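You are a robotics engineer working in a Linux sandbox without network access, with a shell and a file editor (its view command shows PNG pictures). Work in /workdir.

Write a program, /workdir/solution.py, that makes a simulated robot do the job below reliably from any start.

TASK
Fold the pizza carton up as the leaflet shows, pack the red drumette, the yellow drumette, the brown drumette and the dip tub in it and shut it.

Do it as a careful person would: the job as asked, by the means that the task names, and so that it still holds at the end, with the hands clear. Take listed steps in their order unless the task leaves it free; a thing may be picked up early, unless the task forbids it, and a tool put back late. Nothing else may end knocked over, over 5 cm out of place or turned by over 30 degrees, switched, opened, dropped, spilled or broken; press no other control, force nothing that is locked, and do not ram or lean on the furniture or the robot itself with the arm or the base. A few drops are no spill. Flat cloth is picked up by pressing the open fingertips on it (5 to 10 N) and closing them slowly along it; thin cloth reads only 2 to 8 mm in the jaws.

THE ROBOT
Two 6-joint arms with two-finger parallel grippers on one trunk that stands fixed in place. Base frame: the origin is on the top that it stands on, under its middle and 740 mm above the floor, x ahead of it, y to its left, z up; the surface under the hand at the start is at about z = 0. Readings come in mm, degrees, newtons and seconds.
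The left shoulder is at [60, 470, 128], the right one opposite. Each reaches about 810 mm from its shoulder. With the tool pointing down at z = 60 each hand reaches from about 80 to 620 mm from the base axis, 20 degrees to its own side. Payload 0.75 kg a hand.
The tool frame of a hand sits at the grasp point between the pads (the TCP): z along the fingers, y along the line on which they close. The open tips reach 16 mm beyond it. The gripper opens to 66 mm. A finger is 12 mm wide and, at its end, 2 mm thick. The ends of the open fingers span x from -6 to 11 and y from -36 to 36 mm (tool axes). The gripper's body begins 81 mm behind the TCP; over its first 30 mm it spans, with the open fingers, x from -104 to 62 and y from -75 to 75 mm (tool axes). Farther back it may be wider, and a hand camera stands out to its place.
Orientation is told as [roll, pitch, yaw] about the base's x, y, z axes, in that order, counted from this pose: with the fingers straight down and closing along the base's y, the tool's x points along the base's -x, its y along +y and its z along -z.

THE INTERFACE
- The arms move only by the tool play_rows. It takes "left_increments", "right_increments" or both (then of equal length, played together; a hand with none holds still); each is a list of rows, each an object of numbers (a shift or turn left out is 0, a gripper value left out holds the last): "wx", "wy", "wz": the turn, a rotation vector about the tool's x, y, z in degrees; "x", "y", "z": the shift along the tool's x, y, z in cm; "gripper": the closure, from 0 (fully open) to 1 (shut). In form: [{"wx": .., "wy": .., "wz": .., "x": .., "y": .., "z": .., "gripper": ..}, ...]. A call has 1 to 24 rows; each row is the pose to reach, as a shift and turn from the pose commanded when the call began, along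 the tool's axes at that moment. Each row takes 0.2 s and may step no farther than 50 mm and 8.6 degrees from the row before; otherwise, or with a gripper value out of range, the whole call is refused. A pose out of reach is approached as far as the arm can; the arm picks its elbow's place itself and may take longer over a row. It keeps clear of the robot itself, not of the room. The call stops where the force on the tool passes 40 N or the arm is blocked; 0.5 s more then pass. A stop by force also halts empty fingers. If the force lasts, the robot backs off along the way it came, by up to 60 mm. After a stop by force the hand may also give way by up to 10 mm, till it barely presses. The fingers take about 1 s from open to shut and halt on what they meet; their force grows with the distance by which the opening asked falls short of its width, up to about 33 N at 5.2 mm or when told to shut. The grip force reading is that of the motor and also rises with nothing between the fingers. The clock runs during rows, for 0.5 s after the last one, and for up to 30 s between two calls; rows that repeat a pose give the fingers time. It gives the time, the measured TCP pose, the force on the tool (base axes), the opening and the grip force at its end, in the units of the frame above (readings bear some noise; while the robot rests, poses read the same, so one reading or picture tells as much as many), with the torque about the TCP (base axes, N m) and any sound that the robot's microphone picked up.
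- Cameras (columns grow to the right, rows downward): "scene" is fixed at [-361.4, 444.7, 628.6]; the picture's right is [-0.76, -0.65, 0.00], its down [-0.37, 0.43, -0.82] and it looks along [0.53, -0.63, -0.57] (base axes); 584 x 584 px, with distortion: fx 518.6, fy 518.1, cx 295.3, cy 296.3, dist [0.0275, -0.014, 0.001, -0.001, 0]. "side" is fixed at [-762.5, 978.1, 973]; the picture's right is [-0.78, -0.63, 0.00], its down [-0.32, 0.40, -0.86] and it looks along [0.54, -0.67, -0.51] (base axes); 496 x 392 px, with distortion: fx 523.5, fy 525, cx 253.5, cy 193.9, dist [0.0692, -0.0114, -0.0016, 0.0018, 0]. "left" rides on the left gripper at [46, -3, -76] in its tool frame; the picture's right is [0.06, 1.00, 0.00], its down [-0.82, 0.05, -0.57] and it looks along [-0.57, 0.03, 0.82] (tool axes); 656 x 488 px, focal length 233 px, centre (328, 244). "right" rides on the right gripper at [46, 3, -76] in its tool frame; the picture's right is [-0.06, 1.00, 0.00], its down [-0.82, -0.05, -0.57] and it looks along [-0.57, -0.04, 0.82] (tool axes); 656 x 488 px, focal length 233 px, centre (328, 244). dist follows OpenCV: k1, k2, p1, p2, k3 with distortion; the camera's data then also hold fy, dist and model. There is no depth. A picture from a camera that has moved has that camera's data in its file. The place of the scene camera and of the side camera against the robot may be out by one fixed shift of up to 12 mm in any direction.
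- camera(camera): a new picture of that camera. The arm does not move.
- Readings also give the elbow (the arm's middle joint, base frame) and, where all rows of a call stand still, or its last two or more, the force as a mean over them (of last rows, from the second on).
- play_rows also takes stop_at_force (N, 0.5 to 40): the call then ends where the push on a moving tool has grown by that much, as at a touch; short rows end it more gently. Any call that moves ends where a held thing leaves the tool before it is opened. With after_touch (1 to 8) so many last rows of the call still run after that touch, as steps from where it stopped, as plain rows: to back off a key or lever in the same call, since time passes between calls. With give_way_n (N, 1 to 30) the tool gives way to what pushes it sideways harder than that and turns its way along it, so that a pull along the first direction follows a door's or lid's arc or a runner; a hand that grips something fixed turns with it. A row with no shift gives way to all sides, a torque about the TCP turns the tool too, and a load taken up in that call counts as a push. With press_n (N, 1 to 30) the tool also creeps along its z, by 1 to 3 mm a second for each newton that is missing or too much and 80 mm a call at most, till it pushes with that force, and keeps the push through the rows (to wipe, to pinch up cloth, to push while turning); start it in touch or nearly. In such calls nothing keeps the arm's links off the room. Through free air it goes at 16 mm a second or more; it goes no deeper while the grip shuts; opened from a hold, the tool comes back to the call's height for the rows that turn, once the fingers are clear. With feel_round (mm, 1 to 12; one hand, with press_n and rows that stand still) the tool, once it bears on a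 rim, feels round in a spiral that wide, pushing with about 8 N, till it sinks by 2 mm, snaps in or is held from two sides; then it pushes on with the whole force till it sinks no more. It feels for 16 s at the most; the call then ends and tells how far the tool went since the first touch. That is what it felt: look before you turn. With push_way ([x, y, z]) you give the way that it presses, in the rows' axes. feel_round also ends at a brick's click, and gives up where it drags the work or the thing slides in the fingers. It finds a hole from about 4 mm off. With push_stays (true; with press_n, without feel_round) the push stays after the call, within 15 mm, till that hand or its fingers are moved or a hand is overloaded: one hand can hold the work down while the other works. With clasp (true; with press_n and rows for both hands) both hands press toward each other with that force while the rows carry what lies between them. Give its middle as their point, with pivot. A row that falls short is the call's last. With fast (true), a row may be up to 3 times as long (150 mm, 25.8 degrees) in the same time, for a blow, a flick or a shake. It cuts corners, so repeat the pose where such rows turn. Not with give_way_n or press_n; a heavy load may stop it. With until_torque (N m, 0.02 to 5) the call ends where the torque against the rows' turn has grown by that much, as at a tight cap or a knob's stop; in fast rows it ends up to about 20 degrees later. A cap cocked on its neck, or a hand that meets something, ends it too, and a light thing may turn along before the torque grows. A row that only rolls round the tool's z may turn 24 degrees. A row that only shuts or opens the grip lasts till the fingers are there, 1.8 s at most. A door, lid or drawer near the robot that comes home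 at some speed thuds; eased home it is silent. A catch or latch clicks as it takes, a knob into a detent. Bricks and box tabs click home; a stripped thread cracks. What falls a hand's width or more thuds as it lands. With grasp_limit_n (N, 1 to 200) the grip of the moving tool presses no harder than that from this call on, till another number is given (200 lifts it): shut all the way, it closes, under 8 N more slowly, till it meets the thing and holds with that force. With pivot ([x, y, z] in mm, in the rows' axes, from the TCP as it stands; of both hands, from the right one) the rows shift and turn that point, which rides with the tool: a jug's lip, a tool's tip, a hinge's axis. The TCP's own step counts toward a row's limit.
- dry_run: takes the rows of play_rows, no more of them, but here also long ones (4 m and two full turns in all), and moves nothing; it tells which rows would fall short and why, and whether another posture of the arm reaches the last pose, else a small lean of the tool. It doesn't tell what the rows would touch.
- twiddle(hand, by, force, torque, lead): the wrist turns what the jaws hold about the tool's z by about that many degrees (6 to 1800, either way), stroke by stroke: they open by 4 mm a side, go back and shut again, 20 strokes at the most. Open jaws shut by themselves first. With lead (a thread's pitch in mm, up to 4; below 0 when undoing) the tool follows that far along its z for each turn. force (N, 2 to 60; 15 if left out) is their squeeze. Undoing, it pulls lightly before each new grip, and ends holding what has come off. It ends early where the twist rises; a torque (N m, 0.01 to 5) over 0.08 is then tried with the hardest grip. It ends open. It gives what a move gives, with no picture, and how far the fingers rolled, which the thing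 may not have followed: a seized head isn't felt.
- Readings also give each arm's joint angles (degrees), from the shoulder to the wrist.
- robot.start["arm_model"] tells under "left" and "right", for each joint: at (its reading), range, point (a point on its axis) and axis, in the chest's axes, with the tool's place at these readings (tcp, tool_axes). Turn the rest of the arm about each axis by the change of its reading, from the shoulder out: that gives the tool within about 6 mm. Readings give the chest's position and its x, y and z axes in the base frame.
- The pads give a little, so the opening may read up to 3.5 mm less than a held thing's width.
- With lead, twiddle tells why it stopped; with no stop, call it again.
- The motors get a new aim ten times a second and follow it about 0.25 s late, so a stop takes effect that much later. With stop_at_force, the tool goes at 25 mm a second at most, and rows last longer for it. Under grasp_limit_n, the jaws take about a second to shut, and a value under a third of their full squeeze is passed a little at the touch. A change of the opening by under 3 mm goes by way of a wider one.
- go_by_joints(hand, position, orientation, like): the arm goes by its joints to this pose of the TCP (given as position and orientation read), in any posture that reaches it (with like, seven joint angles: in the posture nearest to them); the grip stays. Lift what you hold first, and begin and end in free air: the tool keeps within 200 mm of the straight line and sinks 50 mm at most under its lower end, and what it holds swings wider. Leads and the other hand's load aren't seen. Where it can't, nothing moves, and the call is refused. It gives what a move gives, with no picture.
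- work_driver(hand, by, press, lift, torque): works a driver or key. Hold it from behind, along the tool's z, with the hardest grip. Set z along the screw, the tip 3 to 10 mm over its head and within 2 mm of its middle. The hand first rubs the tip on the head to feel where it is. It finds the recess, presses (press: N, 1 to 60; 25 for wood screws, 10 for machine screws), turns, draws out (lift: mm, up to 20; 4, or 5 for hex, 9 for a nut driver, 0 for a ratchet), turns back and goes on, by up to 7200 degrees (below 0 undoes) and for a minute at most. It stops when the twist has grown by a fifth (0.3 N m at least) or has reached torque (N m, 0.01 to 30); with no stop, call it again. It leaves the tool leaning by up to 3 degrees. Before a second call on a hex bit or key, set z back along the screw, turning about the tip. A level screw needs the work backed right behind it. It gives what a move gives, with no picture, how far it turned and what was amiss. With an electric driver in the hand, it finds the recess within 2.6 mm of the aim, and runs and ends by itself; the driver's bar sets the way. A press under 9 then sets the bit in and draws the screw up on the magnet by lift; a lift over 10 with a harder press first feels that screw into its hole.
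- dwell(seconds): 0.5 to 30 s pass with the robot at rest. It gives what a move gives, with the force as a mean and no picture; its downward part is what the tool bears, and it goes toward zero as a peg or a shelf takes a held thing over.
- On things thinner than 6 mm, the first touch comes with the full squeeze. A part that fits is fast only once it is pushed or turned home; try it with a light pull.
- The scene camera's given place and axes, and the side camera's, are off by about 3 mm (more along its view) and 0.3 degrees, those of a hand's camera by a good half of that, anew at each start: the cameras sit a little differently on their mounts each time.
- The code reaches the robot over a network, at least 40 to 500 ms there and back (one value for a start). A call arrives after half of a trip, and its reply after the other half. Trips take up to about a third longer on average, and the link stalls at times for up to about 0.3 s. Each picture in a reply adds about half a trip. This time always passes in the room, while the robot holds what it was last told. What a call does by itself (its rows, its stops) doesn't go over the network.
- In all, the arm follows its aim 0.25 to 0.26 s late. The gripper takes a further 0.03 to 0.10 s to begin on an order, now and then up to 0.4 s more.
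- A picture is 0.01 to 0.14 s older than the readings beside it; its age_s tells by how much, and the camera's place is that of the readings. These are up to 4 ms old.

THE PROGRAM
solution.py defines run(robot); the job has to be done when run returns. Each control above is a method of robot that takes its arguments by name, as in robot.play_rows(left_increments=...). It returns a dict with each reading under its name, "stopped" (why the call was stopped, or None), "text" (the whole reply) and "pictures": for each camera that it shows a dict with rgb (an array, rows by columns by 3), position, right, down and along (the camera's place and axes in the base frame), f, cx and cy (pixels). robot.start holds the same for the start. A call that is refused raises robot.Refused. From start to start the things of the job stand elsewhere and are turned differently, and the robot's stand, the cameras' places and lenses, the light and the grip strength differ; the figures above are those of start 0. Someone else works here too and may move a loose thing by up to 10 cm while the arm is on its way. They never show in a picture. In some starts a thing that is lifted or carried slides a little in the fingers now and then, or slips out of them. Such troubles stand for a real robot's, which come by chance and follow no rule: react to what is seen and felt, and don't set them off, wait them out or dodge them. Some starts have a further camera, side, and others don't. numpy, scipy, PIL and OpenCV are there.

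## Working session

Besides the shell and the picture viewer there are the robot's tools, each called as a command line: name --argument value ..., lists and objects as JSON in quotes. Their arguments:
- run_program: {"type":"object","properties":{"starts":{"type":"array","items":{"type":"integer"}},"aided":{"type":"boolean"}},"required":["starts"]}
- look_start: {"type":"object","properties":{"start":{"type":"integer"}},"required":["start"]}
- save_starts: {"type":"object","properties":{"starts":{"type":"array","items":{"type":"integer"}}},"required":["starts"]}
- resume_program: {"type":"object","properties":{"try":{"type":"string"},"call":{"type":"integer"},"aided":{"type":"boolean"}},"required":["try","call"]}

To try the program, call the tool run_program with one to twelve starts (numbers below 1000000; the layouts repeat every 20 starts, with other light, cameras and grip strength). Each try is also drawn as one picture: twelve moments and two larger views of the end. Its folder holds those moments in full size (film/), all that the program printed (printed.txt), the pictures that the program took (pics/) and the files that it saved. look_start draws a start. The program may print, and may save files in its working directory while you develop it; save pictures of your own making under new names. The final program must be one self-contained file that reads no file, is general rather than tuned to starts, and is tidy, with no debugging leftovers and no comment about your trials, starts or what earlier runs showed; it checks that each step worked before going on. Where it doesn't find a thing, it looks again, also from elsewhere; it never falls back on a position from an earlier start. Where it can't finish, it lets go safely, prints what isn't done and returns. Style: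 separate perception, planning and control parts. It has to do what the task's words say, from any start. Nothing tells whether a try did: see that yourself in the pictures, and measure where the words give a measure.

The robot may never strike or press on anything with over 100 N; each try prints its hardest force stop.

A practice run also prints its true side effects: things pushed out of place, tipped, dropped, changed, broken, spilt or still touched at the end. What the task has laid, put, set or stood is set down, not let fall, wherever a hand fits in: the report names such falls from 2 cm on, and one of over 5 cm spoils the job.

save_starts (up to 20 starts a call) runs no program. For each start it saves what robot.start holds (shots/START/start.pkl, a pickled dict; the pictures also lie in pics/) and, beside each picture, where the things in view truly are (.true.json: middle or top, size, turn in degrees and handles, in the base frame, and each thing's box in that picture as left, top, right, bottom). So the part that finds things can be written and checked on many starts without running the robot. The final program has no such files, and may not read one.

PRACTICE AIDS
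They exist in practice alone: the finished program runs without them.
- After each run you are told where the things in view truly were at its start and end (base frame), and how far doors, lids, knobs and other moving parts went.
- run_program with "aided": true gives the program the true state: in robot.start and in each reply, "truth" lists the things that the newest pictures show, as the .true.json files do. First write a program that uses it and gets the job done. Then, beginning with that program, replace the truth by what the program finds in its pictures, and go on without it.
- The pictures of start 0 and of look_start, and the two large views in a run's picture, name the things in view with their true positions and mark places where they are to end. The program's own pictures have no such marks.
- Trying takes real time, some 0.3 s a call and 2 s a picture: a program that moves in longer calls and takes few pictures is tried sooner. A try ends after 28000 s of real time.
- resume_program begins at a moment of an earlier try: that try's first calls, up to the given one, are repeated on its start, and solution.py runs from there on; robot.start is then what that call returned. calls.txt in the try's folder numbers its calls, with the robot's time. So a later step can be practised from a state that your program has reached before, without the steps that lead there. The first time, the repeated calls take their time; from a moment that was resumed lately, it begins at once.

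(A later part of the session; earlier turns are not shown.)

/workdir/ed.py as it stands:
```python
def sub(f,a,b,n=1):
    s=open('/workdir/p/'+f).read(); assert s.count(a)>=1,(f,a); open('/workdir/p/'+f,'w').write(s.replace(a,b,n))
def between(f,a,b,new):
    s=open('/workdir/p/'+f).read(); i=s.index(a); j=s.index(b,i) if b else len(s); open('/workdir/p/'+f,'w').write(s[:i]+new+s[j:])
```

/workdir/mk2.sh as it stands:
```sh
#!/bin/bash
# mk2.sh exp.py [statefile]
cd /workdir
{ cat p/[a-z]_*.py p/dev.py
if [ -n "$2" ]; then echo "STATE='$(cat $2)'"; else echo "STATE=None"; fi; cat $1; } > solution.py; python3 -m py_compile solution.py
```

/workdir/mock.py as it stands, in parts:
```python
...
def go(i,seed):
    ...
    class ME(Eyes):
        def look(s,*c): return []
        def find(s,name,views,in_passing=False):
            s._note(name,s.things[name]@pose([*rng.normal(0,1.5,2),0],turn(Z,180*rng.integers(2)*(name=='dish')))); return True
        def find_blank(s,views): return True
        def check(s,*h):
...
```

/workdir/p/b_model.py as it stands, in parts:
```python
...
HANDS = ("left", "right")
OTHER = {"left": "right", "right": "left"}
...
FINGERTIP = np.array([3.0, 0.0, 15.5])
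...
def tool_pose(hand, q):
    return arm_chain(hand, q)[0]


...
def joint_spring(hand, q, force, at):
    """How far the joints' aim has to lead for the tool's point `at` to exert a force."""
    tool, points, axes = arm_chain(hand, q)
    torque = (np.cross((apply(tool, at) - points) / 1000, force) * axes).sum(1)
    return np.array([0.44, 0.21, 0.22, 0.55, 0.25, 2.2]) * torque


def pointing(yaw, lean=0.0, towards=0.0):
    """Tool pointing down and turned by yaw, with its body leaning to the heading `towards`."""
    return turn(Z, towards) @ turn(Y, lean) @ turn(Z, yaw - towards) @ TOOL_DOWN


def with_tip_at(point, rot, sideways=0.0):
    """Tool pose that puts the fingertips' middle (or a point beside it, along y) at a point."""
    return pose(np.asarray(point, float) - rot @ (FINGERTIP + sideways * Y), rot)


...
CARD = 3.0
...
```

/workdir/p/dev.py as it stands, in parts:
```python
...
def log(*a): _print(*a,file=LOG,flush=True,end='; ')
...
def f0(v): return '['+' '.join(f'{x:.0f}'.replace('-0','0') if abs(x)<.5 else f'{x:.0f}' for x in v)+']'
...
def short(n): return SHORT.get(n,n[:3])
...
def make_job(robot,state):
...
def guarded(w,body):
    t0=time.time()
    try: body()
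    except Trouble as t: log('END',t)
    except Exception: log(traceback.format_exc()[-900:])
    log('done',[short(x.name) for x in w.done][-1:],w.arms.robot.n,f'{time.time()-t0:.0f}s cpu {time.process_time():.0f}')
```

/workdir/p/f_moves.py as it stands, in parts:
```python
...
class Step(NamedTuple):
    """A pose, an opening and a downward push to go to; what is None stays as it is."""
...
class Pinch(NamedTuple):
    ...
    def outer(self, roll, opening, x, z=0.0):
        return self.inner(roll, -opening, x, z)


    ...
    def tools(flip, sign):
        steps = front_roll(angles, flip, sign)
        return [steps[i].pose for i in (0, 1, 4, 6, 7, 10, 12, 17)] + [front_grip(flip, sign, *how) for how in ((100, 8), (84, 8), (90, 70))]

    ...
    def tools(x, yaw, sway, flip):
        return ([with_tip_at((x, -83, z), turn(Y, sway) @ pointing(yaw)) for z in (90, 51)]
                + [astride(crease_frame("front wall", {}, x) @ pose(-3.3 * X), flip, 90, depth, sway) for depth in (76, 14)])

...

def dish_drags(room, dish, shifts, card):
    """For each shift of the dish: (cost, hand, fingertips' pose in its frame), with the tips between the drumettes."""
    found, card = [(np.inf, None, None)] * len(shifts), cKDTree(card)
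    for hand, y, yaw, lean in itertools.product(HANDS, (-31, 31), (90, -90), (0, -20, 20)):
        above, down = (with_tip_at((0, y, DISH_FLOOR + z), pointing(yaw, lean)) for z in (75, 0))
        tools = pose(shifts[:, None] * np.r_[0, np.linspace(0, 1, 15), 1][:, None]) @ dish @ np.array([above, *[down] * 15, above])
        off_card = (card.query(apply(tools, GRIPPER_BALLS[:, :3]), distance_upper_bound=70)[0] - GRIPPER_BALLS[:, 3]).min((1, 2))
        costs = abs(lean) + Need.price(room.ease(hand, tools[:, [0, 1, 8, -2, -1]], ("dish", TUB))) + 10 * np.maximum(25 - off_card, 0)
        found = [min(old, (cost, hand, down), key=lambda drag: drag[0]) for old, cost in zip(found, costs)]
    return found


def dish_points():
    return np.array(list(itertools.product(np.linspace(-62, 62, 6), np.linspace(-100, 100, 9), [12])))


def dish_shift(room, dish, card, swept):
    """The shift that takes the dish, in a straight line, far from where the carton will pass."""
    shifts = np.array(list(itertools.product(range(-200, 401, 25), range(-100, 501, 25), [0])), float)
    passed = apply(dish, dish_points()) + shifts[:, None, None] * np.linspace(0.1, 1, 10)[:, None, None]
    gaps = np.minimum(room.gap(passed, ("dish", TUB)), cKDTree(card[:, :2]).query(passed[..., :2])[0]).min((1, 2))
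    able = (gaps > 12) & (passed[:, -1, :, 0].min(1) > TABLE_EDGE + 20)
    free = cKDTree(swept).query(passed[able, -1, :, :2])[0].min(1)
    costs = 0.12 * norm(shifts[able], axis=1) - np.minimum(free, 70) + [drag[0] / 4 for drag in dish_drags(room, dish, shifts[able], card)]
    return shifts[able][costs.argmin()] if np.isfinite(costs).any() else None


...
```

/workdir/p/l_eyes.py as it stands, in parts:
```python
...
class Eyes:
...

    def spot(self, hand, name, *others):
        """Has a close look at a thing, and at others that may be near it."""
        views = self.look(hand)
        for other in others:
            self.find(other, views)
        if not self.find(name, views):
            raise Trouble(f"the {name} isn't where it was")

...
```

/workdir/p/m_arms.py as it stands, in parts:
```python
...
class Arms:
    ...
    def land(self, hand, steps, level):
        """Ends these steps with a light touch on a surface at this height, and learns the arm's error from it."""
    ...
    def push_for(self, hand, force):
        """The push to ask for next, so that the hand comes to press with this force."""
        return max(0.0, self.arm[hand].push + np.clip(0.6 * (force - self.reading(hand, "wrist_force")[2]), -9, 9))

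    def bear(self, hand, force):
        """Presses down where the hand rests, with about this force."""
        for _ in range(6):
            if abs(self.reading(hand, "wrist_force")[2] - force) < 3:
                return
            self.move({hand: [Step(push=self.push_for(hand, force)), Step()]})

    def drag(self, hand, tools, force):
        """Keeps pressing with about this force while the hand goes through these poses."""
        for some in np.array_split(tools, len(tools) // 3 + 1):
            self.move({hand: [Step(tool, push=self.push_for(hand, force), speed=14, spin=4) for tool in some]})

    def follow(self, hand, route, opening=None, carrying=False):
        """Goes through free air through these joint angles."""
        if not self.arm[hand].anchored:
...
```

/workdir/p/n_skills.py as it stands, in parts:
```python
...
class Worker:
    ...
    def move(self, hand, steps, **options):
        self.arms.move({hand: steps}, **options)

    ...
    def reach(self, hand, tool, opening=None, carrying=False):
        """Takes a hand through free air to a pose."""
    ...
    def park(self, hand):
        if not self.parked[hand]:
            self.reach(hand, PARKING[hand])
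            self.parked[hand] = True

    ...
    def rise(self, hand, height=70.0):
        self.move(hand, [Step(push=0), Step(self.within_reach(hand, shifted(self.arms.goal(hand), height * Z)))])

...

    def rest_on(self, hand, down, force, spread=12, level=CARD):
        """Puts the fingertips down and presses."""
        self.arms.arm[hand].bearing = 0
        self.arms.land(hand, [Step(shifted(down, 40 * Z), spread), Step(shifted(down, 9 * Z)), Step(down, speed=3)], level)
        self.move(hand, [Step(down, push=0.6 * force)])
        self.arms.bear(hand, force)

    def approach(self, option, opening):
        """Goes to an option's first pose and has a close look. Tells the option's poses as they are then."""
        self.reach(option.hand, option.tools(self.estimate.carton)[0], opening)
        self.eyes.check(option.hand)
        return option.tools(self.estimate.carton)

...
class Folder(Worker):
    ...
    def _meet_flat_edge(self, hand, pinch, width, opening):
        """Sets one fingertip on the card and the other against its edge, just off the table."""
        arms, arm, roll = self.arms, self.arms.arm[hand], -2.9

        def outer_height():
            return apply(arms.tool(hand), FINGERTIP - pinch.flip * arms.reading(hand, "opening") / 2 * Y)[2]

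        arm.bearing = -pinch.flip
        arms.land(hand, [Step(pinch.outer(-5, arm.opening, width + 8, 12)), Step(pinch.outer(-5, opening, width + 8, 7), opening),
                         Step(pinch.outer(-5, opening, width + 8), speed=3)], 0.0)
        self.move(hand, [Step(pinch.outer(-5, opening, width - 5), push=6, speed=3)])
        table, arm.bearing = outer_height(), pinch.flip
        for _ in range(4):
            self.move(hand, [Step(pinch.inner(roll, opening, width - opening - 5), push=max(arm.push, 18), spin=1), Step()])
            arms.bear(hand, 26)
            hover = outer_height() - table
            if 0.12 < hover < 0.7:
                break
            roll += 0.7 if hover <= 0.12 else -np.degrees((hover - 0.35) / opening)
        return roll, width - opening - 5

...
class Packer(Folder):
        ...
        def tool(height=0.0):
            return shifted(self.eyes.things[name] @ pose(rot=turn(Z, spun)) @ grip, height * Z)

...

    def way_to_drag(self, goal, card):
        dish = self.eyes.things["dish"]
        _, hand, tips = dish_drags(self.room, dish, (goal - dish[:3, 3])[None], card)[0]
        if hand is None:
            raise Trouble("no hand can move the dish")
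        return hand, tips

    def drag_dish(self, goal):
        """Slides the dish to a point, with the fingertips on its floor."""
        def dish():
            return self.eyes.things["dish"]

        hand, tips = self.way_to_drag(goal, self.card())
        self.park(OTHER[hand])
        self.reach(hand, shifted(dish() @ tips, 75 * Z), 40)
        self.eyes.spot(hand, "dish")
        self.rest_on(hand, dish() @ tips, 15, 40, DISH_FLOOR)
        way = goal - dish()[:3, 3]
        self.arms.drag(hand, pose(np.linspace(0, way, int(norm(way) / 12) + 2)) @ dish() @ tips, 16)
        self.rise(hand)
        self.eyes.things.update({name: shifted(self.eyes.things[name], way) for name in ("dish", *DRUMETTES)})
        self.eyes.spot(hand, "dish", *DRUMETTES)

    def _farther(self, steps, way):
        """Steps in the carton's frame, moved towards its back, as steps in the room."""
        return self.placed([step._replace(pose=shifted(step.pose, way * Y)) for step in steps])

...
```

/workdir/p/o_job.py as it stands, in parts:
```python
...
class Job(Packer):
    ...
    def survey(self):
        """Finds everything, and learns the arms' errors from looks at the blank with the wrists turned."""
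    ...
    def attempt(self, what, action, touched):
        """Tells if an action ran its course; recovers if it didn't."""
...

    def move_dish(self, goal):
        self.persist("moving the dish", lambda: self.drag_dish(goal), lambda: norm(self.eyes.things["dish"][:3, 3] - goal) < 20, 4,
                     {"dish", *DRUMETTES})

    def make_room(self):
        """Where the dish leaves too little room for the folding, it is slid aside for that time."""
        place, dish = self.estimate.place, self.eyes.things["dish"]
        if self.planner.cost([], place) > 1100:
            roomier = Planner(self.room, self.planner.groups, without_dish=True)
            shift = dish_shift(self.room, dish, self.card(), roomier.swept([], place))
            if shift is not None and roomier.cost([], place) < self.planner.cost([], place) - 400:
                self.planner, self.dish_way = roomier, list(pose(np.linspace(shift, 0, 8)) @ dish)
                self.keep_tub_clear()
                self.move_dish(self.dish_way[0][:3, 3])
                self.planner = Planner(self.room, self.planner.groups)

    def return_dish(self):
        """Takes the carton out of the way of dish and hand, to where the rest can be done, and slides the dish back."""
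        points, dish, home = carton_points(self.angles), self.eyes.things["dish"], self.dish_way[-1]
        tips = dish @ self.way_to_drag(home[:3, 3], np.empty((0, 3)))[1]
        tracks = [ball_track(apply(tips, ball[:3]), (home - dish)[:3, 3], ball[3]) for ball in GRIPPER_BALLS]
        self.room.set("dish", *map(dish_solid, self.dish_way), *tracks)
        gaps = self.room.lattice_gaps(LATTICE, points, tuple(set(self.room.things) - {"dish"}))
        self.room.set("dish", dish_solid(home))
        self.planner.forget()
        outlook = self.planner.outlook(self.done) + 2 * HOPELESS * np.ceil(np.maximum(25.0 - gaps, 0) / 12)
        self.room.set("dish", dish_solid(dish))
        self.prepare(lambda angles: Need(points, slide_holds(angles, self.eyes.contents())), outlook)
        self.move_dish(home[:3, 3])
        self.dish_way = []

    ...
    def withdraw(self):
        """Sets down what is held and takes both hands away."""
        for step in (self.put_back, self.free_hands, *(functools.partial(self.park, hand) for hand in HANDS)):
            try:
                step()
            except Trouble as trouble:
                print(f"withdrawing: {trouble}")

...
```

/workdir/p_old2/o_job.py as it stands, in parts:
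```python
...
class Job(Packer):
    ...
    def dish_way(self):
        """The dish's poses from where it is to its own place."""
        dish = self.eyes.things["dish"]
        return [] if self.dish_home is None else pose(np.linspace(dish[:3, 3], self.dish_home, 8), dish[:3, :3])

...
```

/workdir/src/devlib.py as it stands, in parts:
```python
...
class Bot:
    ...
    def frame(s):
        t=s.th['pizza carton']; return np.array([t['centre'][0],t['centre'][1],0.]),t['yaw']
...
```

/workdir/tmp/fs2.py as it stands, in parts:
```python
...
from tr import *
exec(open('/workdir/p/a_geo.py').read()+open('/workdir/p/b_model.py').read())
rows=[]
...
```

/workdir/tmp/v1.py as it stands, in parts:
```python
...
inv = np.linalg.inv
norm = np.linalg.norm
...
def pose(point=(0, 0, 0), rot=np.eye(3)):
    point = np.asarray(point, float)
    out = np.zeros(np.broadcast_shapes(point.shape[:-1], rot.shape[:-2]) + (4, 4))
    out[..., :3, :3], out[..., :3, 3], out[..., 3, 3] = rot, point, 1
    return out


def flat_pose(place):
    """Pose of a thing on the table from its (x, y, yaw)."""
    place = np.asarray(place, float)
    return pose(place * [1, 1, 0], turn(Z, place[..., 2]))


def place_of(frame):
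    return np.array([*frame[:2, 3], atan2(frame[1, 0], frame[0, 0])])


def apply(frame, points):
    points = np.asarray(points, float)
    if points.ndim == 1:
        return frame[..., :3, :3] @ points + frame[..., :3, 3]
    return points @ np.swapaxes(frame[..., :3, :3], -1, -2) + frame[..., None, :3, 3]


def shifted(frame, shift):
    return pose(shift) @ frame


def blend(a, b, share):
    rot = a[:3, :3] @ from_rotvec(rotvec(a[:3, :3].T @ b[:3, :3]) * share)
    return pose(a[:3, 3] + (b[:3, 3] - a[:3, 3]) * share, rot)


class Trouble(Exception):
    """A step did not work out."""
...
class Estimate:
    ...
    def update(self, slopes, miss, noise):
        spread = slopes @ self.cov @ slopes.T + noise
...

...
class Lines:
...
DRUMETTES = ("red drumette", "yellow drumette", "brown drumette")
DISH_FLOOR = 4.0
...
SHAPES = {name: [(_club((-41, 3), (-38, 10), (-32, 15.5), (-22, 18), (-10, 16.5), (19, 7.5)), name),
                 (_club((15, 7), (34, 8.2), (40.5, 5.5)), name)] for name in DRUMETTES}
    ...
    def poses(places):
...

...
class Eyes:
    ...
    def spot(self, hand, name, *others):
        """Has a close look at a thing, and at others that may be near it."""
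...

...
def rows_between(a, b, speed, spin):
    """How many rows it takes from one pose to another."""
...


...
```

```bash
cd /workdir && cat > e.py <<'E'
from ed import *
sub('b_model.py','''def pointing(''','''def digging(hand, q, way):
    """The share of its friction that the arm's give adds to the push of a fingertip that slides this way."""
    give = apply(tool_pose(hand, q + joint_spring(hand, q, Z, FINGERTIP)) - tool_pose(hand, q), FINGERTIP)
    return np.clip(0.75 * (give @ way) / give[2], 0, 1)


def pointing(''')
sub('n_skills.py','''        self.move(hand, [Step(pinch.outer(-5, opening, width - 5), push=6, speed=3)])
''','''        push = 6 * (1 - digging(hand, arm.q, -pinch.frame[:3, 0]))
        self.move(hand, [Step(pinch.outer(-5, opening, width - 5), push=push, speed=3)])
''')
sub('m_arms.py','''        """Keeps pressing with about this force while the hand goes through these poses."""
''','''        """Keeps pressing with about this force while the hand goes through these poses. It trails its aim, so in the
        end it aims beyond the last pose and eases back."""
''')
sub('m_arms.py','''speed=14, spin=4) for tool in some]})
''','''speed=14, spin=4) for tool in some]})
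        behind = np.clip((tools[-1] - self.tool(hand))[:3, 3] * [1, 1, 0], -14, 14)
        self.move({hand: [Step(shifted(tools[-1], behind), push=self.push_for(hand, force), speed=8), Step(), Step(tools[-1], speed=8)]})
''')
between('n_skills.py','    def rest_on(','    def approach(','''    def rest_on(self, hand, down, force, spread=12, level=CARD, **guard):
        """Puts the fingertips down and presses."""
        self.arms.arm[hand].bearing = 0
        self.move(hand, [Step(shifted(down, 40 * Z), spread), Step(shifted(down, 9 * Z))], **guard)
        self.arms.land(hand, [Step(down, speed=3)], level)
        self.move(hand, [Step(down, push=0.6 * force)])
        self.arms.bear(hand, force)

''')
between('n_skills.py','    def way_to_drag(','    def _farther(','''    def way_to_drag(self, goal, card):
        things = self.eyes.things
        _, hand, tips = dish_drags(self.room, things, (goal - things["dish"][:3, 3])[None], card)[0]
        if hand is None:
            raise Trouble("no hand can move the dish")
        return hand, tips

    def drag_dish(self, goal):
        """Slides the dish towards a point, with the fingertips on its floor. They creep on it, so a stroke is short."""
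        things = self.eyes.things
        for _ in range(2):
            hand, tips = self.way_to_drag(goal, self.card())
            self.park(OTHER[hand])
            self.reach(hand, shifted(things["dish"] @ tips, 75 * Z), 40)
            self.eyes.spot(hand, "dish", *DRUMETTES)
        self.rest_on(hand, things["dish"] @ tips, 15, 40, DISH_FLOOR, stop_at_force=20)
        way = goal - things["dish"][:3, 3]
        way /= 1 + norm(way) // 170
        self.arms.drag(hand, pose(np.linspace(0, way, int(norm(way) / 12) + 2)) @ things["dish"] @ tips, 16)
        self.rise(hand)
        things.update({name: shifted(things[name], way) for name in ("dish", *DRUMETTES)})
        self.eyes.spot(hand, "dish", *DRUMETTES)

''')
between('f_moves.py','def dish_drags(','        above, down = (with_tip_at((0, y','''def dish_gaps(things):
    """In each half of the dish, the best place for the fingertips between the drumettes: (cost, its y)."""
    ys = np.arange(-69.0, 70, 2)
    load = np.vstack([apply(inv(things["dish"]) @ things[name], part) for name in DRUMETTES for part, _ in SHAPES[name]])
    free = np.min([cdist(np.c_[np.full(len(ys), x), ys], load[:, :2]).min(1) for x in (-28, -20, -10, 10, 20, 28)], 0)
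    costs = 10 * np.maximum(18 - free, 0) + np.abs(ys) / 2
    return [min(zip(costs[half], ys[half])) for half in (ys < 0, ys > 0)]


def dish_drags(room, things, shifts, card):
    """For each shift of the dish: (cost, hand, fingertips' pose in its frame)."""
    found, card, dish = [(np.inf, None, None)] * len(shifts), cKDTree(card), things["dish"]
    for hand, (cost, y), yaw, lean in itertools.product(HANDS, dish_gaps(things), (90, -90), (0, -20, 20)):
''')
sub('f_moves.py','''        found = [min(old, (cost, hand, down), key=lambda drag: drag[0]) for old, cost in zip(found, costs)]''','''        found = [min(old, (cost + more, hand, down), key=lambda drag: drag[0]) for old, more in zip(found, costs)]''')
sub('f_moves.py','def dish_shift(room, dish, card, swept):','def dish_shift(room, things, card, swept):')
sub('f_moves.py','passed = apply(dish, dish_points())','passed = apply(things["dish"], dish_points())')
sub('f_moves.py','dish_drags(room, dish, shifts[able], card)','dish_drags(room, things, shifts[able], card)')
sub('o_job.py','dish_shift(self.room, dish, self.card()','dish_shift(self.room, self.eyes.things, self.card()')
between('o_job.py','    def move_dish(','    def make_room(','''    def move_dish(self, goal):
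        def amiss():
            return norm(self.eyes.things["dish"][:3, 3] - goal)

        for allowed in (14, 14, 14, 14, 18, 25, 32, 38):
            if amiss() > allowed:
                self.attempt("moving the dish", lambda: self.drag_dish(goal), {"dish", *DRUMETTES})
        if amiss() > 45:
            raise Trouble("the dish doesn't come to its place")

''')
E
python3 e.py && cat > exp/dish.py <<'E'
def run(robot):
    w=make_job(robot,STATE)
    def tell():
        th=w.arms.robot.th; d=th['oblong dish']; D=flat_pose([*d['centre'][:2],d['yaw']])
        log('TRUE',f0([*d['centre'][:2],d['yaw']]),*[f0(apply(inv(D),th[n]['centre'])[:2]) for n in DRUMETTES],'gaps',*[f0(g) for g in dish_gaps(w.eyes.things)],*[w.eyes.tell(n) for n in DRUMETTES],'\n')
    def body():
        w.survey(); tell()
        dd=w.drag_dish
        def drag(goal):
            log('goal',f0(goal)); dd(goal); tell()
        w.drag_dish=drag
        w.make_room()
        if w.dish_way: w.move_dish(w.dish_way[-1][:3,3])
        w.withdraw()
    guarded(w,body)
E
./mk2.sh exp/dish.py
```

```text
(no output)
```

run_program --starts '[206,208,159]' --aided true

```text
start 206: the program ran to its end; ended at 261 s after 154 calls; force stops 0; side effects: none; picture: runs/105_start206/film.png
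truly, at the start (base frame, mm): pizza carton middle [9.0, -194.0, 2.0], turned 164.0 degrees; red drumette middle [102.0, 170.0, 18.0], turned 95.0 degrees; pizza carton inside top [8.0, -195.0, 3.0], turned 164.0 degrees; yellow drumette middle [164.0, 179.0, 19.0], turned -83.0 degrees; brown drumette middle [224.0, 189.0, 18.0], turned 103.0 degrees; dip tub middle [301.0, 50.0, 17.0], turned 42.0 degrees; pizza carton left front ear middle [150.0, -117.0, 2.0], turned to -0.0 degrees (shut 90.0, open 0.0); leaflet middle [371.0, -299.0, 133.0], turned -77.0 degrees; pizza carton inner wall middle [53.0, -35.0, 2.0], turned to -0.0 degrees (shut 90.0, open 0.0); oblong dish middle [163.0, 180.0, 6.0], turned 99.0 degrees; pizza carton left side middle [120.0, -225.0, 2.0], turned to 0.0 degrees (shut 90.0, open 0.0); pizza carton front wall middle [39.0, -87.0, 2.0], turned to -0.0 degrees (shut 90.0, open 0.0); pizza carton left back ear middle [90.0, -331.0, 2.0], turned to 0.0 degrees (shut 90.0, open 0.0); pizza carton right front ear middle [-72.0, -54.0, 2.0], turned to -0.0 degrees (shut 90.0, open 0.0)
truly, at the end (base frame, mm): pizza carton middle [9.0, -194.0, 2.0], turned 164.0 degrees; red drumette middle [101.0, 172.0, 18.0], turned 84.0 degrees; pizza carton inside top [8.0, -195.0, 3.0], turned 164.0 degrees; yellow drumette middle [170.0, 181.0, 19.0], turned -86.0 degrees; brown drumette middle [230.0, 189.0, 18.0], turned 100.0 degrees; dip tub middle [204.0, 606.0, 17.0], turned 40.0 degrees; oblong dish middle [167.0, 182.0, 6.0], turned 96.0 degrees; leaflet middle [371.0, -299.0, 133.0], turned -77.0 degrees
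truly, parts that move: pizza carton left front ear turns from 90 (shut) to 0 (open) degrees: -0 at the start, -0 to -0 on the way, -0 at the end; pizza carton inner wall turns from 90 (shut) to 0 (open) degrees: -0 at the start, -0 to -0 on the way, -0 at the end; pizza carton left side turns from 90 (shut) to 0 (open) degrees: 0 at the start, 0 to 0 on the way, 0 at the end; pizza carton front wall turns from 90 (shut) to 0 (open) degrees: -0 at the start, -0 to -0 on the way, -0 at the end; pizza carton left back ear turns from 90 (shut) to 0 (open) degrees: 0 at the start, 0 to 0 on the way, 0 at the end; pizza carton right front ear turns from 90 (shut) to 0 (open) degrees: -0 at the start, -0 to -0 on the way, -0 at the end; pizza carton back wall turns from 90 (shut) to 0 (open) degrees: -0 at the start, -0 to -0 on the way, -0 at the end; pizza carton right side turns from 90 (shut) to 0 (open) degrees: 0 at the start, 0 to 0 on the way, 0 at the end

start 208: the program ran to its end; ended at 296 s after 155 calls; force stops 0; side effects: none; picture: runs/105_start208/film.png
truly, at the start (base frame, mm): pizza carton middle [41.0, -270.0, 2.0], turned 177.0 degrees; red drumette middle [153.0, 149.0, 18.0], turned 3.0 degrees; pizza carton inside top [41.0, -272.0, 3.0], turned 177.0 degrees; yellow drumette middle [160.0, 86.0, 19.0], turned -175.0 degrees; brown drumette middle [168.0, 26.0, 18.0], turned 11.0 degrees; dip tub middle [332.0, 21.0, 17.0], turned -18.0 degrees; leaflet middle [423.0, -346.0, 133.0], turned -91.0 degrees; pizza carton left back ear middle [150.0, -386.0, 2.0], turned to 0.0 degrees (shut 90.0, open 0.0); pizza carton left lid wing middle [134.0, -495.0, 2.0], turned to 0.0 degrees (shut 90.0, open 0.0); pizza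 carton left side middle [156.0, -276.0, 2.0], turned to 0.0 degrees (shut 90.0, open 0.0); pizza carton back wall middle [35.0, -381.0, 2.0], turned to -0.0 degrees (shut 90.0, open 0.0); pizza carton lid middle [29.0, -486.0, 2.0], turned to 0.0 degrees (shut 90.0, open 0.0); pizza carton left front ear middle [162.0, -164.0, 2.0], turned to -0.0 degrees (shut 90.0, open 0.0); pizza carton lid flap middle [23.0, -587.0, 2.0], turned to 0.0 degrees (shut 90.0, open 0.0)
truly, at the end (base frame, mm): pizza carton middle [41.0, -270.0, 2.0], turned 177.0 degrees; red drumette middle [158.0, 151.0, 18.0], turned 13.0 degrees; pizza carton inside top [41.0, -272.0, 3.0], turned 177.0 degrees; yellow drumette middle [171.0, 94.0, 19.0], turned -157.0 degrees; brown drumette middle [187.0, 30.0, 18.0], turned 21.0 degrees; dip tub middle [527.0, 504.0, 17.0], turned -18.0 degrees; oblong dish middle [170.0, 93.0, 6.0], turned 15.0 degrees; pizza carton left lid wing middle [134.0, -495.0, 2.0], turned to 0.0 degrees (shut 90.0, open 0.0); pizza carton lid flap middle [23.0, -587.0, 2.0], turned to 0.0 degrees (shut 90.0, open 0.0); pizza carton lid middle [29.0, -486.0, 2.0], turned to 0.0 degrees (shut 90.0, open 0.0); pizza carton left back ear middle [150.0, -386.0, 2.0], turned to 0.0 degrees (shut 90.0, open 0.0); leaflet middle [423.0, -346.0, 133.0], turned -91.0 degrees
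truly, parts that move: pizza carton left back ear turns from 90 (shut) to 0 (open) degrees: 0 at the start, 0 to 0 on the way, 0 at the end; pizza carton left lid wing turns from 90 (shut) to 0 (open) degrees: 0 at the start, 0 to 0 on the way, 0 at the end; pizza carton left side turns from 90 (shut) to 0 (open) degrees: 0 at the start, 0 to 0 on the way, 0 at the end; pizza carton back wall turns from 90 (shut) to 0 (open) degrees: -0 at the start, -0 to -0 on the way, -0 at the end; pizza carton lid turns from 90 (shut) to 0 (open) degrees: 0 at the start, 0 to 0 on the way, 0 at the end; pizza carton left front ear turns from 90 (shut) to 0 (open) degrees: -0 at the start, -0 to -0 on the way, -0 at the end; pizza carton lid flap turns from 90 (shut) to 0 (open) degrees: 0 at the start, 0 to 0 on the way, 0 at the end; pizza carton front wall turns from 90 (shut) to 0 (open) degrees: -0 at the start, -0 to -0 on the way, -0 at the end

start 159: the program ran to its end; ended at 264 s after 163 calls; force stops 0; side effects: none; picture: runs/105_start159/film.png
truly, at the start (base frame, mm): pizza carton middle [110.0, -187.0, 2.0], turned 155.0 degrees; red drumette middle [52.0, 216.0, 18.0], turned 47.0 degrees; pizza carton inside top [110.0, -188.0, 3.0], turned 155.0 degrees; yellow drumette middle [100.0, 176.0, 19.0], turned -131.0 degrees; brown drumette middle [147.0, 138.0, 18.0], turned 55.0 degrees; dip tub middle [372.0, 60.0, 17.0], turned 156.0 degrees; pizza carton left front ear middle [262.0, -133.0, 2.0], turned to -0.0 degrees (shut 90.0, open 0.0); leaflet middle [395.0, -232.0, 133.0], turned -91.0 degrees; pizza carton inner wall middle [180.0, -37.0, 2.0], turned to 0.0 degrees (shut 90.0, open 0.0); pizza carton wall top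 middle [168.0, -61.0, 2.0], turned to -0.0 degrees (shut 90.0, open 0.0); pizza carton front wall middle [157.0, -86.0, 2.0], turned to -0.0 degrees (shut 90.0, open 0.0); pizza carton left side middle [215.0, -235.0, 2.0], turned to 0.0 degrees (shut 90.0, open 0.0); pizza carton right front ear middle [53.0, -36.0, 2.0], turned to -0.0 degrees (shut 90.0, open 0.0); oblong dish middle [99.0, 177.0, 6.0], turned 51.0 degrees; pizza carton right side middle [5.0, -138.0, 2.0], turned to 0.0 degrees (shut 90.0, open 0.0); pizza carton left back ear middle [169.0, -335.0, 2.0], turned to 0.0 degrees (shut 90.0, open 0.0)
truly, at the end (base frame, mm): pizza carton middle [110.0, -187.0, 2.0], turned 155.0 degrees; red drumette middle [67.0, 223.0, 18.0], turned 35.0 degrees; pizza carton inside top [110.0, -188.0, 3.0], turned 155.0 degrees; yellow drumette middle [99.0, 178.0, 19.0], turned -135.0 degrees; brown drumette middle [145.0, 129.0, 18.0], turned 43.0 degrees; dip tub middle [547.0, 50.0, 17.0], turned -113.0 degrees; oblong dish middle [104.0, 177.0, 6.0], turned 39.0 degrees; pizza carton left lid wing middle [114.0, -430.0, 2.0], turned to 0.0 degrees (shut 90.0, open 0.0); pizza carton left back ear middle [169.0, -335.0, 2.0], turned to 0.0 degrees (shut 90.0, open 0.0)
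truly, parts that move: pizza carton left front ear turns from 90 (shut) to 0 (open) degrees: -0 at the start, -0 to -0 on the way, -0 at the end; pizza carton inner wall turns from 90 (shut) to 0 (open) degrees: 0 at the start, 0 to 0 on the way, 0 at the end; pizza carton wall top turns from 90 (shut) to 0 (open) degrees: -0 at the start, -0 to -0 on the way, -0 at the end; pizza carton front wall turns from 90 (shut) to 0 (open) degrees: -0 at the start, -0 to -0 on the way, -0 at the end; pizza carton left side turns from 90 (shut) to 0 (open) degrees: 0 at the start, 0 to 0 on the way, 0 at the end; pizza carton right front ear turns from 90 (shut) to 0 (open) degrees: -0 at the start, -0 to -0 on the way, -0 at the end; pizza carton right side turns from 90 (shut) to 0 (open) degrees: 0 at the start, 0 to 0 on the way, 0 at the end; pizza carton left back ear turns from 90 (shut) to 0 (open) degrees: 0 at the start, 0 to 0 on the way, 0 at the end
```

```bash
cd /workdir; for s in 206 208 159; do echo "== $s"; cat runs/105_start$s/log.txt | cut -c1-300; echo; done
```

```text
== 206
TRUE [163 180 99] [0 62] [-1 -1] [-1 -62] gaps [43 -33] [65 33] red[3 -18 -2] yel[-1 4 -2] bro[3 -9 2] 
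; 21 dip; 23 dip; 30 dip; goal [440 577 0]; 32 dis; 34 dis; 47 dis; TRUE [248 302 94] [-1 61] [-1 -1] [0 -61] gaps [59 -31] [88 29] red yel[-3 1 -6] bro[-3 -4 2] 
; goal [440 577 0]; 49 dis; 51 dis; 63 dis; TRUE [342 430 91] [-1 62] [-2 -1] [-1 -61] gaps [73 -31] [72 31] red yel[-6 1 -7] bro[-5 -4 2] 
; goal [440 577 0]; 65 dis; 67 dis; 77 dis; TRUE [391 500 88] [-2 61] [-2 -1] [-1 -62] gaps [67 -31] [77 31] red yel[-5 1 -2] bro[-7 -1 6] 
; goal [440 577 0]; 79 dis; 81 dis; 92 dis; TRUE [441 571 86] [-2 62] [-2 -1] [-2 -61] gaps [71 -31] [79 31] red yel[-4 5 0] bro[-7 -3 3] 
; goal [165 177 0]; 94 dis; 96 dis; 109 dis; TRUE [357 455 88] [-4 65] [-2 -2] [-2 -62] gaps [37 -33] [71 31] red yel[-6 3 -5] bro[-6 0 6] 
; goal [165 177 0]; 111 dis; 113 dis; 125 dis; TRUE [268 325 93] [-3 66] [-2 -2] [-1 -63] gaps [25 -33] [80 33] red yel[-3 3 -6] bro[-5 -2 6] 
; goal [165 177 0]; 127 dis; 129 dis; 139 dis; TRUE [220 257 95] [-3 68] [-2 -2] [-2 -63] gaps [16 -31] [90 33] red yel[-1 8 -6] bro[-3 -1 7] 
; goal [165 177 0]; 141 dis; 143 dis; 153 dis; TRUE [167 182 96] [-3 67] [-1 -3] [0 -63] gaps [16 -33] [78 33] red yel[-2 4 -4] bro[-3 -3 5] 
; done [] 154 272s cpu 60; 

== 208
TRUE [160 87 7] [1 62] [0 -1] [1 -62] gaps [55 -31] [68 31] red[4 0 3] yel[5 5 -5] bro[3 1 6] 
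; 22 dip; 24 dip; 31 dip; goal [322 564 0]; 33 dis; 35 dis; 47 dis; TRUE [209 237 10] [0 61] [-2 2] [0 -62] gaps [35 -29] [38 39] red[12 11 -1] yel[5 -1 -2] bro 
; goal [322 564 0]; 50 dis; 52 dis; 62 dis; TRUE [241 338 14] [0 60] [-1 1] [0 -63] gaps [39 -31] [92 31] red[-1 -5 -6] yel[2 -3 4] bro 
; goal [322 564 0]; 64 dis; 66 dis; 77 dis; TRUE [279 445 18] [1 59] [-1 1] [0 -63] gaps [40 -31] [107 31] red[-2 -5 -6] yel[3 -1 6] bro 
; goal [322 564 0]; 79 dis; 81 dis; 94 dis; TRUE [321 561 21] [1 59] [-1 0] [-1 -63] gaps [45 -31] [114 31] red[-1 -5 -6] yel[3 0 8] bro 
; goal [172 89 0]; 97 dis; 99 dis; 111 dis; TRUE [278 415 19] [2 59] [0 1] [-1 -64] gaps [33 -31] [148 27] red[-12 -18 -4] yel bro 
; goal [172 89 0]; 113 dis; 115 dis; 125 dis; TRUE [243 308 17] [3 60] [1 2] [0 -64] gaps [32 -29] [146 27] red[-15 -20 -3] yel[5 0 -1] bro 
; goal [172 89 0]; 127 dis; 129 dis; 139 dis; TRUE [210 202 16] [3 60] [1 1] [0 -65] gaps [27 -31] [124 69] red[-20 -24 -2] yel bro 
; goal [172 89 0]; 141 dis; 143 dis; 154 dis; TRUE [170 93 15] [3 59] [1 1] [0 -65] gaps [24 -31] [95 69] red[-23 -26 -1] yel bro 
; done [] 155 310s cpu 72; 

== 159
TRUE [99 177 51] [1 61] [0 -1] [0 -62] gaps [83 -33] [64 29] red[0 3 6] yel[0 5 -9] bro[1 5 10] 
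; 21 dip; 23 dip; 30 dip; goal [501 555 0]; 32 dis; 34 dis; 48 dis; TRUE [195 265 50] [0 61] [-1 -1] [0 -62] gaps [71 -29] [78 31] red yel[-6 4 -6] bro[-8 2 4] 
; goal [501 555 0]; 50 dis; 52 dis; 64 dis; TRUE [290 352 51] [-2 61] [-2 -2] [0 -62] gaps [86 -33] [44 29] red[8 12 -2] yel bro[-5 0 2] 
; goal [501 555 0]; 66 dis; 68 dis; 80 dis; TRUE [392 450 54] [-4 60] [-4 -2] [-2 -62] gaps [87 -33] [47 29] red[6 6 -3] yel bro 
; goal [501 555 0]; 83 dis; 85 dis; 99 dis; TRUE [502 548 51] [-4 60] [-4 -1] [-2 -62] gaps [90 -31] [72 31] red[1 -5 -4] yel bro[3 12 4] 
; goal [101 180 0]; 102 dis; 104 dis; 115 dis; TRUE [407 463 52] [-3 60] [-4 -2] [-2 -62] gaps [68 -29] [74 31] red[-3 -5 2] yel[-6 -1 -5] bro[-6 0 6] 
; goal [101 180 0]; 117 dis; 119 dis[-7 0 0]; 130 dis; TRUE [315 372 48] [-3 60] [-5 4] [-1 -63] gaps [45 -29] [93 33] red[-5 -5 -4] yel bro[-6 1 4] 
; goal [101 180 0]; 132 dis[-7 2 0]; 134 dis; 146 dis; TRUE [222 280 40] [-2 60] [-5 4] [0 -62] gaps [48 -29] [75 35] red[-23 -15 4] yel bro 
; goal [101 180 0]; 148 dis; 150 dis; 162 dis; TRUE [104 177 39] [0 59] [-3 4] [2 -63] gaps [42 -27] [48 39] red[-26 -16 6] yel bro[-1 7 2] 
; done [] 163 279s cpu 59; 
```

```bash
cd /workdir && cat > e.py <<'E'
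from ed import *
between('l_eyes.py','    def spot(','    def find_blank(','''    def spot(self, hand, name):
        """Has a close look at a thing."""
        if not self.find(name, self.look(hand)):
            raise Trouble(f"the {name} isn't where it was")

    def spot_dish(self, hand, expected):
        """Has a close look at the dish, and at the drumettes, which have gone along with it."""
        before, self.things["dish"] = self.things["dish"], expected
        self.spot(hand, "dish")
        for name in DRUMETTES:
            self.things[name] = self.things["dish"] @ inv(before) @ self.things[name]
            self.find(name, self.views)

''')
between('n_skills.py','    def way_to_drag(','    def _farther(','''    def way_to_drag(self, goal, card):
        things = self.eyes.things
        _, hand, tips = dish_drags(self.room, things, (goal - things["dish"])[None, :3, 3], card)[0]
        if hand is None:
            raise Trouble("no hand can move the dish")
        return hand, tips

    def drag_dish(self, goal):
        """Slides the dish towards a pose, with the fingertips on its floor. They creep on it, so a stroke is short."""
        dish = self.eyes.things["dish"]
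        for _ in range(2):
            hand, tips = self.way_to_drag(goal, self.card())
            self.park(OTHER[hand])
            self.reach(hand, shifted(dish @ tips, 75 * Z), 40)
            self.eyes.spot_dish(hand, dish)
            dish = self.eyes.things["dish"]
        self.rest_on(hand, dish @ tips, 15, 40, DISH_FLOOR, stop_at_force=20)
        end = blend(dish, goal, 1 / rows_between(dish, goal, 175, 20))
        way = [blend(dish, end, share) for share in np.linspace(0, 1, rows_between(dish, end, 12, 2) + 1)]
        self.arms.drag(hand, way @ tips, 16)
        self.rise(hand)
        self.eyes.spot_dish(hand, end)

''')
sub('f_moves.py','costs = 10 * np.maximum(18 - free, 0) + np.abs(ys) / 2','costs = np.interp(free, (0, 11, 20), (300, 18, 0)) + np.abs(ys) / 2')
sub('o_job.py','''            return norm(self.eyes.things["dish"][:3, 3] - goal)
''','''            x, y, yaw = place_of(inv(goal) @ self.eyes.things["dish"])
            return max(np.hypot(x, y), 1.6 * abs(yaw))
''')
sub('o_job.py','self.move_dish(self.dish_way[0][:3, 3])','self.move_dish(self.dish_way[0])')
sub('o_job.py','self.way_to_drag(home[:3, 3], ','self.way_to_drag(home, ')
sub('o_job.py','self.move_dish(home[:3, 3])','self.move_dish(home)')
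E
python3 e.py && grep -n "spot(" p/*.py | cut -c1-140; sed -n 1,200p mock.py | cut -c1-220 | head -90
```

```text
p/dev.py:71:    def spot(s,hand,name,*others):
p/dev.py:72:        try: super().spot(hand,name,*others)
p/l_eyes.py:55:    def spot(self, hand, name):
p/l_eyes.py:63:        self.spot(hand, "dish")
p/n_skills.py:382:            self.eyes.spot(hand, name)
p/n_skills.py:410:        self.eyes.spot(hand, name)
# whole job against ideal arms and eyes with a little noise: catches coding slips and reach troubles
import sys,time,traceback,dv
from off import *
from sim import layout,short
def go(i,seed):
    rng=np.random.default_rng(seed); st=dv.start(i); est=Estimate(st); room=Room(); th=layout(i); out=[]
    class MA(Arms):
        n=0
        def _call(s,control,hands,**a):
            MA.n+=1; r=dict(stopped=None)
            for h in HANDS:
                rows=a.get(h+'_increments')
                if rows:
                    assert len(rows)<=24
                    T=[np.eye(4)]+[pose(10*np.array([x['x'],x['y'],x['z']]),from_rotvec(np.array([x['wx'],x['wy'],x['wz']]))) for x in rows]
                    assert all(rows_between(p,q,50,8.6)==1 for p,q in zip(T,T[1:]))
                arm=s.arm[h]; T=tool_pose(h,arm.q)
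                r.update({h+'_position':T[:3,3],h+'_orientation':Rotation.from_matrix(T[:3,:3]@TOOL_DOWN).as_euler('xyz',degrees=True),h+'_wrist_force':[0,0,arm.push+1],h+'_opening':arm.opening or 30})
            s.reply=r
    class ME(Eyes):
        def look(s,*c): return []
        def find(s,name,views,in_passing=False):
            s._note(name,s.things[name]@pose([*rng.normal(0,1.5,2),0],turn(Z,180*rng.integers(2)*(name=='dish')))); return True
        def find_blank(s,views): return True
        def check(s,*h):
            k=1 if s.handled else .25
            est.x[est.PLACE]+=rng.normal(0,[2.5*k,2.5*k,1*k])
            for p in s.unsure: est.x[est.slot(p)]+=rng.normal(0,1.5)
            s._allow_for_creep(h); s.handled=False; s.unsure=set(); s.before=est.x.copy()
    class R: start=st
    eyes=ME(R,est,room); arms=MA(R,est); w=Job(arms,eyes,room)
    est.x[:24]=rng.normal(0,Estimate.ARM_SPREAD*2)*.8
    est.x[est.PLACE]=[*th['pizza carton']['centre'][:2],th['pizza carton']['yaw']]
    P=lambda t:flat_pose([*t['centre'][:2],t['yaw']])
    eyes.things={'dish':P(th['oblong dish']),'leaflet':P(th['leaflet']),TUB:flat_pose([*th[TUB]['centre'][:2],0])}
    for n,y,a in(('red',62,0),('yellow',0,180),('brown',-61,0)): eyes.things[n+' drumette']=shifted(P(th[n+' drumette']),4*Z) if n+' drumette' in th else eyes.things['dish']@pose((0,y,4),turn(Z,a))
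    if seed>100: eyes.things[TUB]=flat_pose([*th[TUB]['centre'][:2],rng.uniform(0,360)])@ON_ITS_SIDE
    ro=w._roll_over; sh=w.shut; cnt=[0]
    def shut(*a):
        sh(*a); cnt[0]+=1
        if seed>100 and cnt[0]<3: eyes.expect(est.place,1,1,eyes.shapes[[0,4,1][cnt[0]]])
    w.shut=shut; se=w._seat_tabs
    def seat(h): se(h); arms.clicks=2*(seed<100 or w.presses>0)
    w._seat_tabs=seat
    def roll(*a): ro(*a)
    w._roll_over=roll; sl=w.slide
    def slide(pl,hold): out.append(short(w.planner.next_stage(w.done,est.place)[0].name)+('~' if hold.how=='rest' else '')+f0(pl[-1])); sl(pl,hold)
    dd=w.drag_dish
    def drag(goal):
        h,tips=w.way_to_drag(goal,w.card()); d=eyes.things['dish']; T=pose(np.linspace(0,goal-d[:3,3],30))@d@tips
        out.append(f"gapmin {h} {(cKDTree(w.card()).query(apply(T,GRIPPER_BALLS[:,:3]))[0]-GRIPPER_BALLS[:,3]).min():.0f} {cKDTree(w.card()).query(apply(T@inv(tips),dish_points()))[0].min():.0f}"); dd(goal)
    w.drag_dish=drag
    w.slide=slide; G['print']=lambda t:out.append('**'+t); t0=time.time()
    try: w.survey(); w.make_room(); w.work(); w.withdraw()
    except Trouble as t: out.append(f'**END {t}')
    except Exception: out.append(traceback.format_exc()[-700:])
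    print(i,f'{time.time()-t0:.0f}s',MA.n,*out,flush=True)
for a in sys.argv[1:]: go(int(a)%20,int(a))
```

```bash
cd /workdir && sed -i 's/def spot(s,hand,name,\*others)/def spot(s,hand,name)/; s/super().spot(hand,name,\*others)/super().spot(hand,name)/' p/dev.py && sed -i 's/np.linspace(0,goal-d\[:3,3\],30)/np.linspace(0,(goal-d)[:3,3],30)/' mock.py && (OMP_NUM_THREADS=1 python3 mock.py 6 > tmp/m6.txt 2>&1 & OMP_NUM_THREADS=1 python3 mock.py 8 > tmp/m8.txt 2>&1; wait; cat tmp/m6.txt tmp/m8.txt); cat p/[a-z]_*.py > solution.py; python3 -m py_compile solution.py; python3 -m pyflakes solution.py 2>&1 | head; diff tmp/v1.py solution.py | grep -c '^[<>]'
```

```text
6 67s 496 gapmin left 176 117 gapmin left 327 271 LS~[15 -175 165] RS[15 50 170] RS[15 170 210] RS[15 170 235] RS[165 170 250] RS[195 170 250] IW[225 125 260] RBE[210 80 295] LW[195 95 300] RD[405 50 280] gapmin left 69 31 gapmin left 76 31 BD[405 80 280] lid[360 35 285] lid[195 -10 290]
8 86s 511 gapmin left 151 62 gapmin left 277 169 gapmin left 387 294 gapmin left 510 428 LS~[60 -175 177] RS[135 -175 155] LFE[240 5 150] BW[210 -40 180] RD[210 110 205] RD[270 110 235] RD[435 5 310] gapmin left 82 30 gapmin left 83 30 gapmin left 100 29 gapmin left 99 29 RD[435 50 320] DT[405 50 370] lid[405 110 375]
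python3.13: No module named pyflakes
110
```

```bash
cd /workdir && cp solution.py tmp/v2.py && cp -r p p_old9
```

```text
(no output)
```

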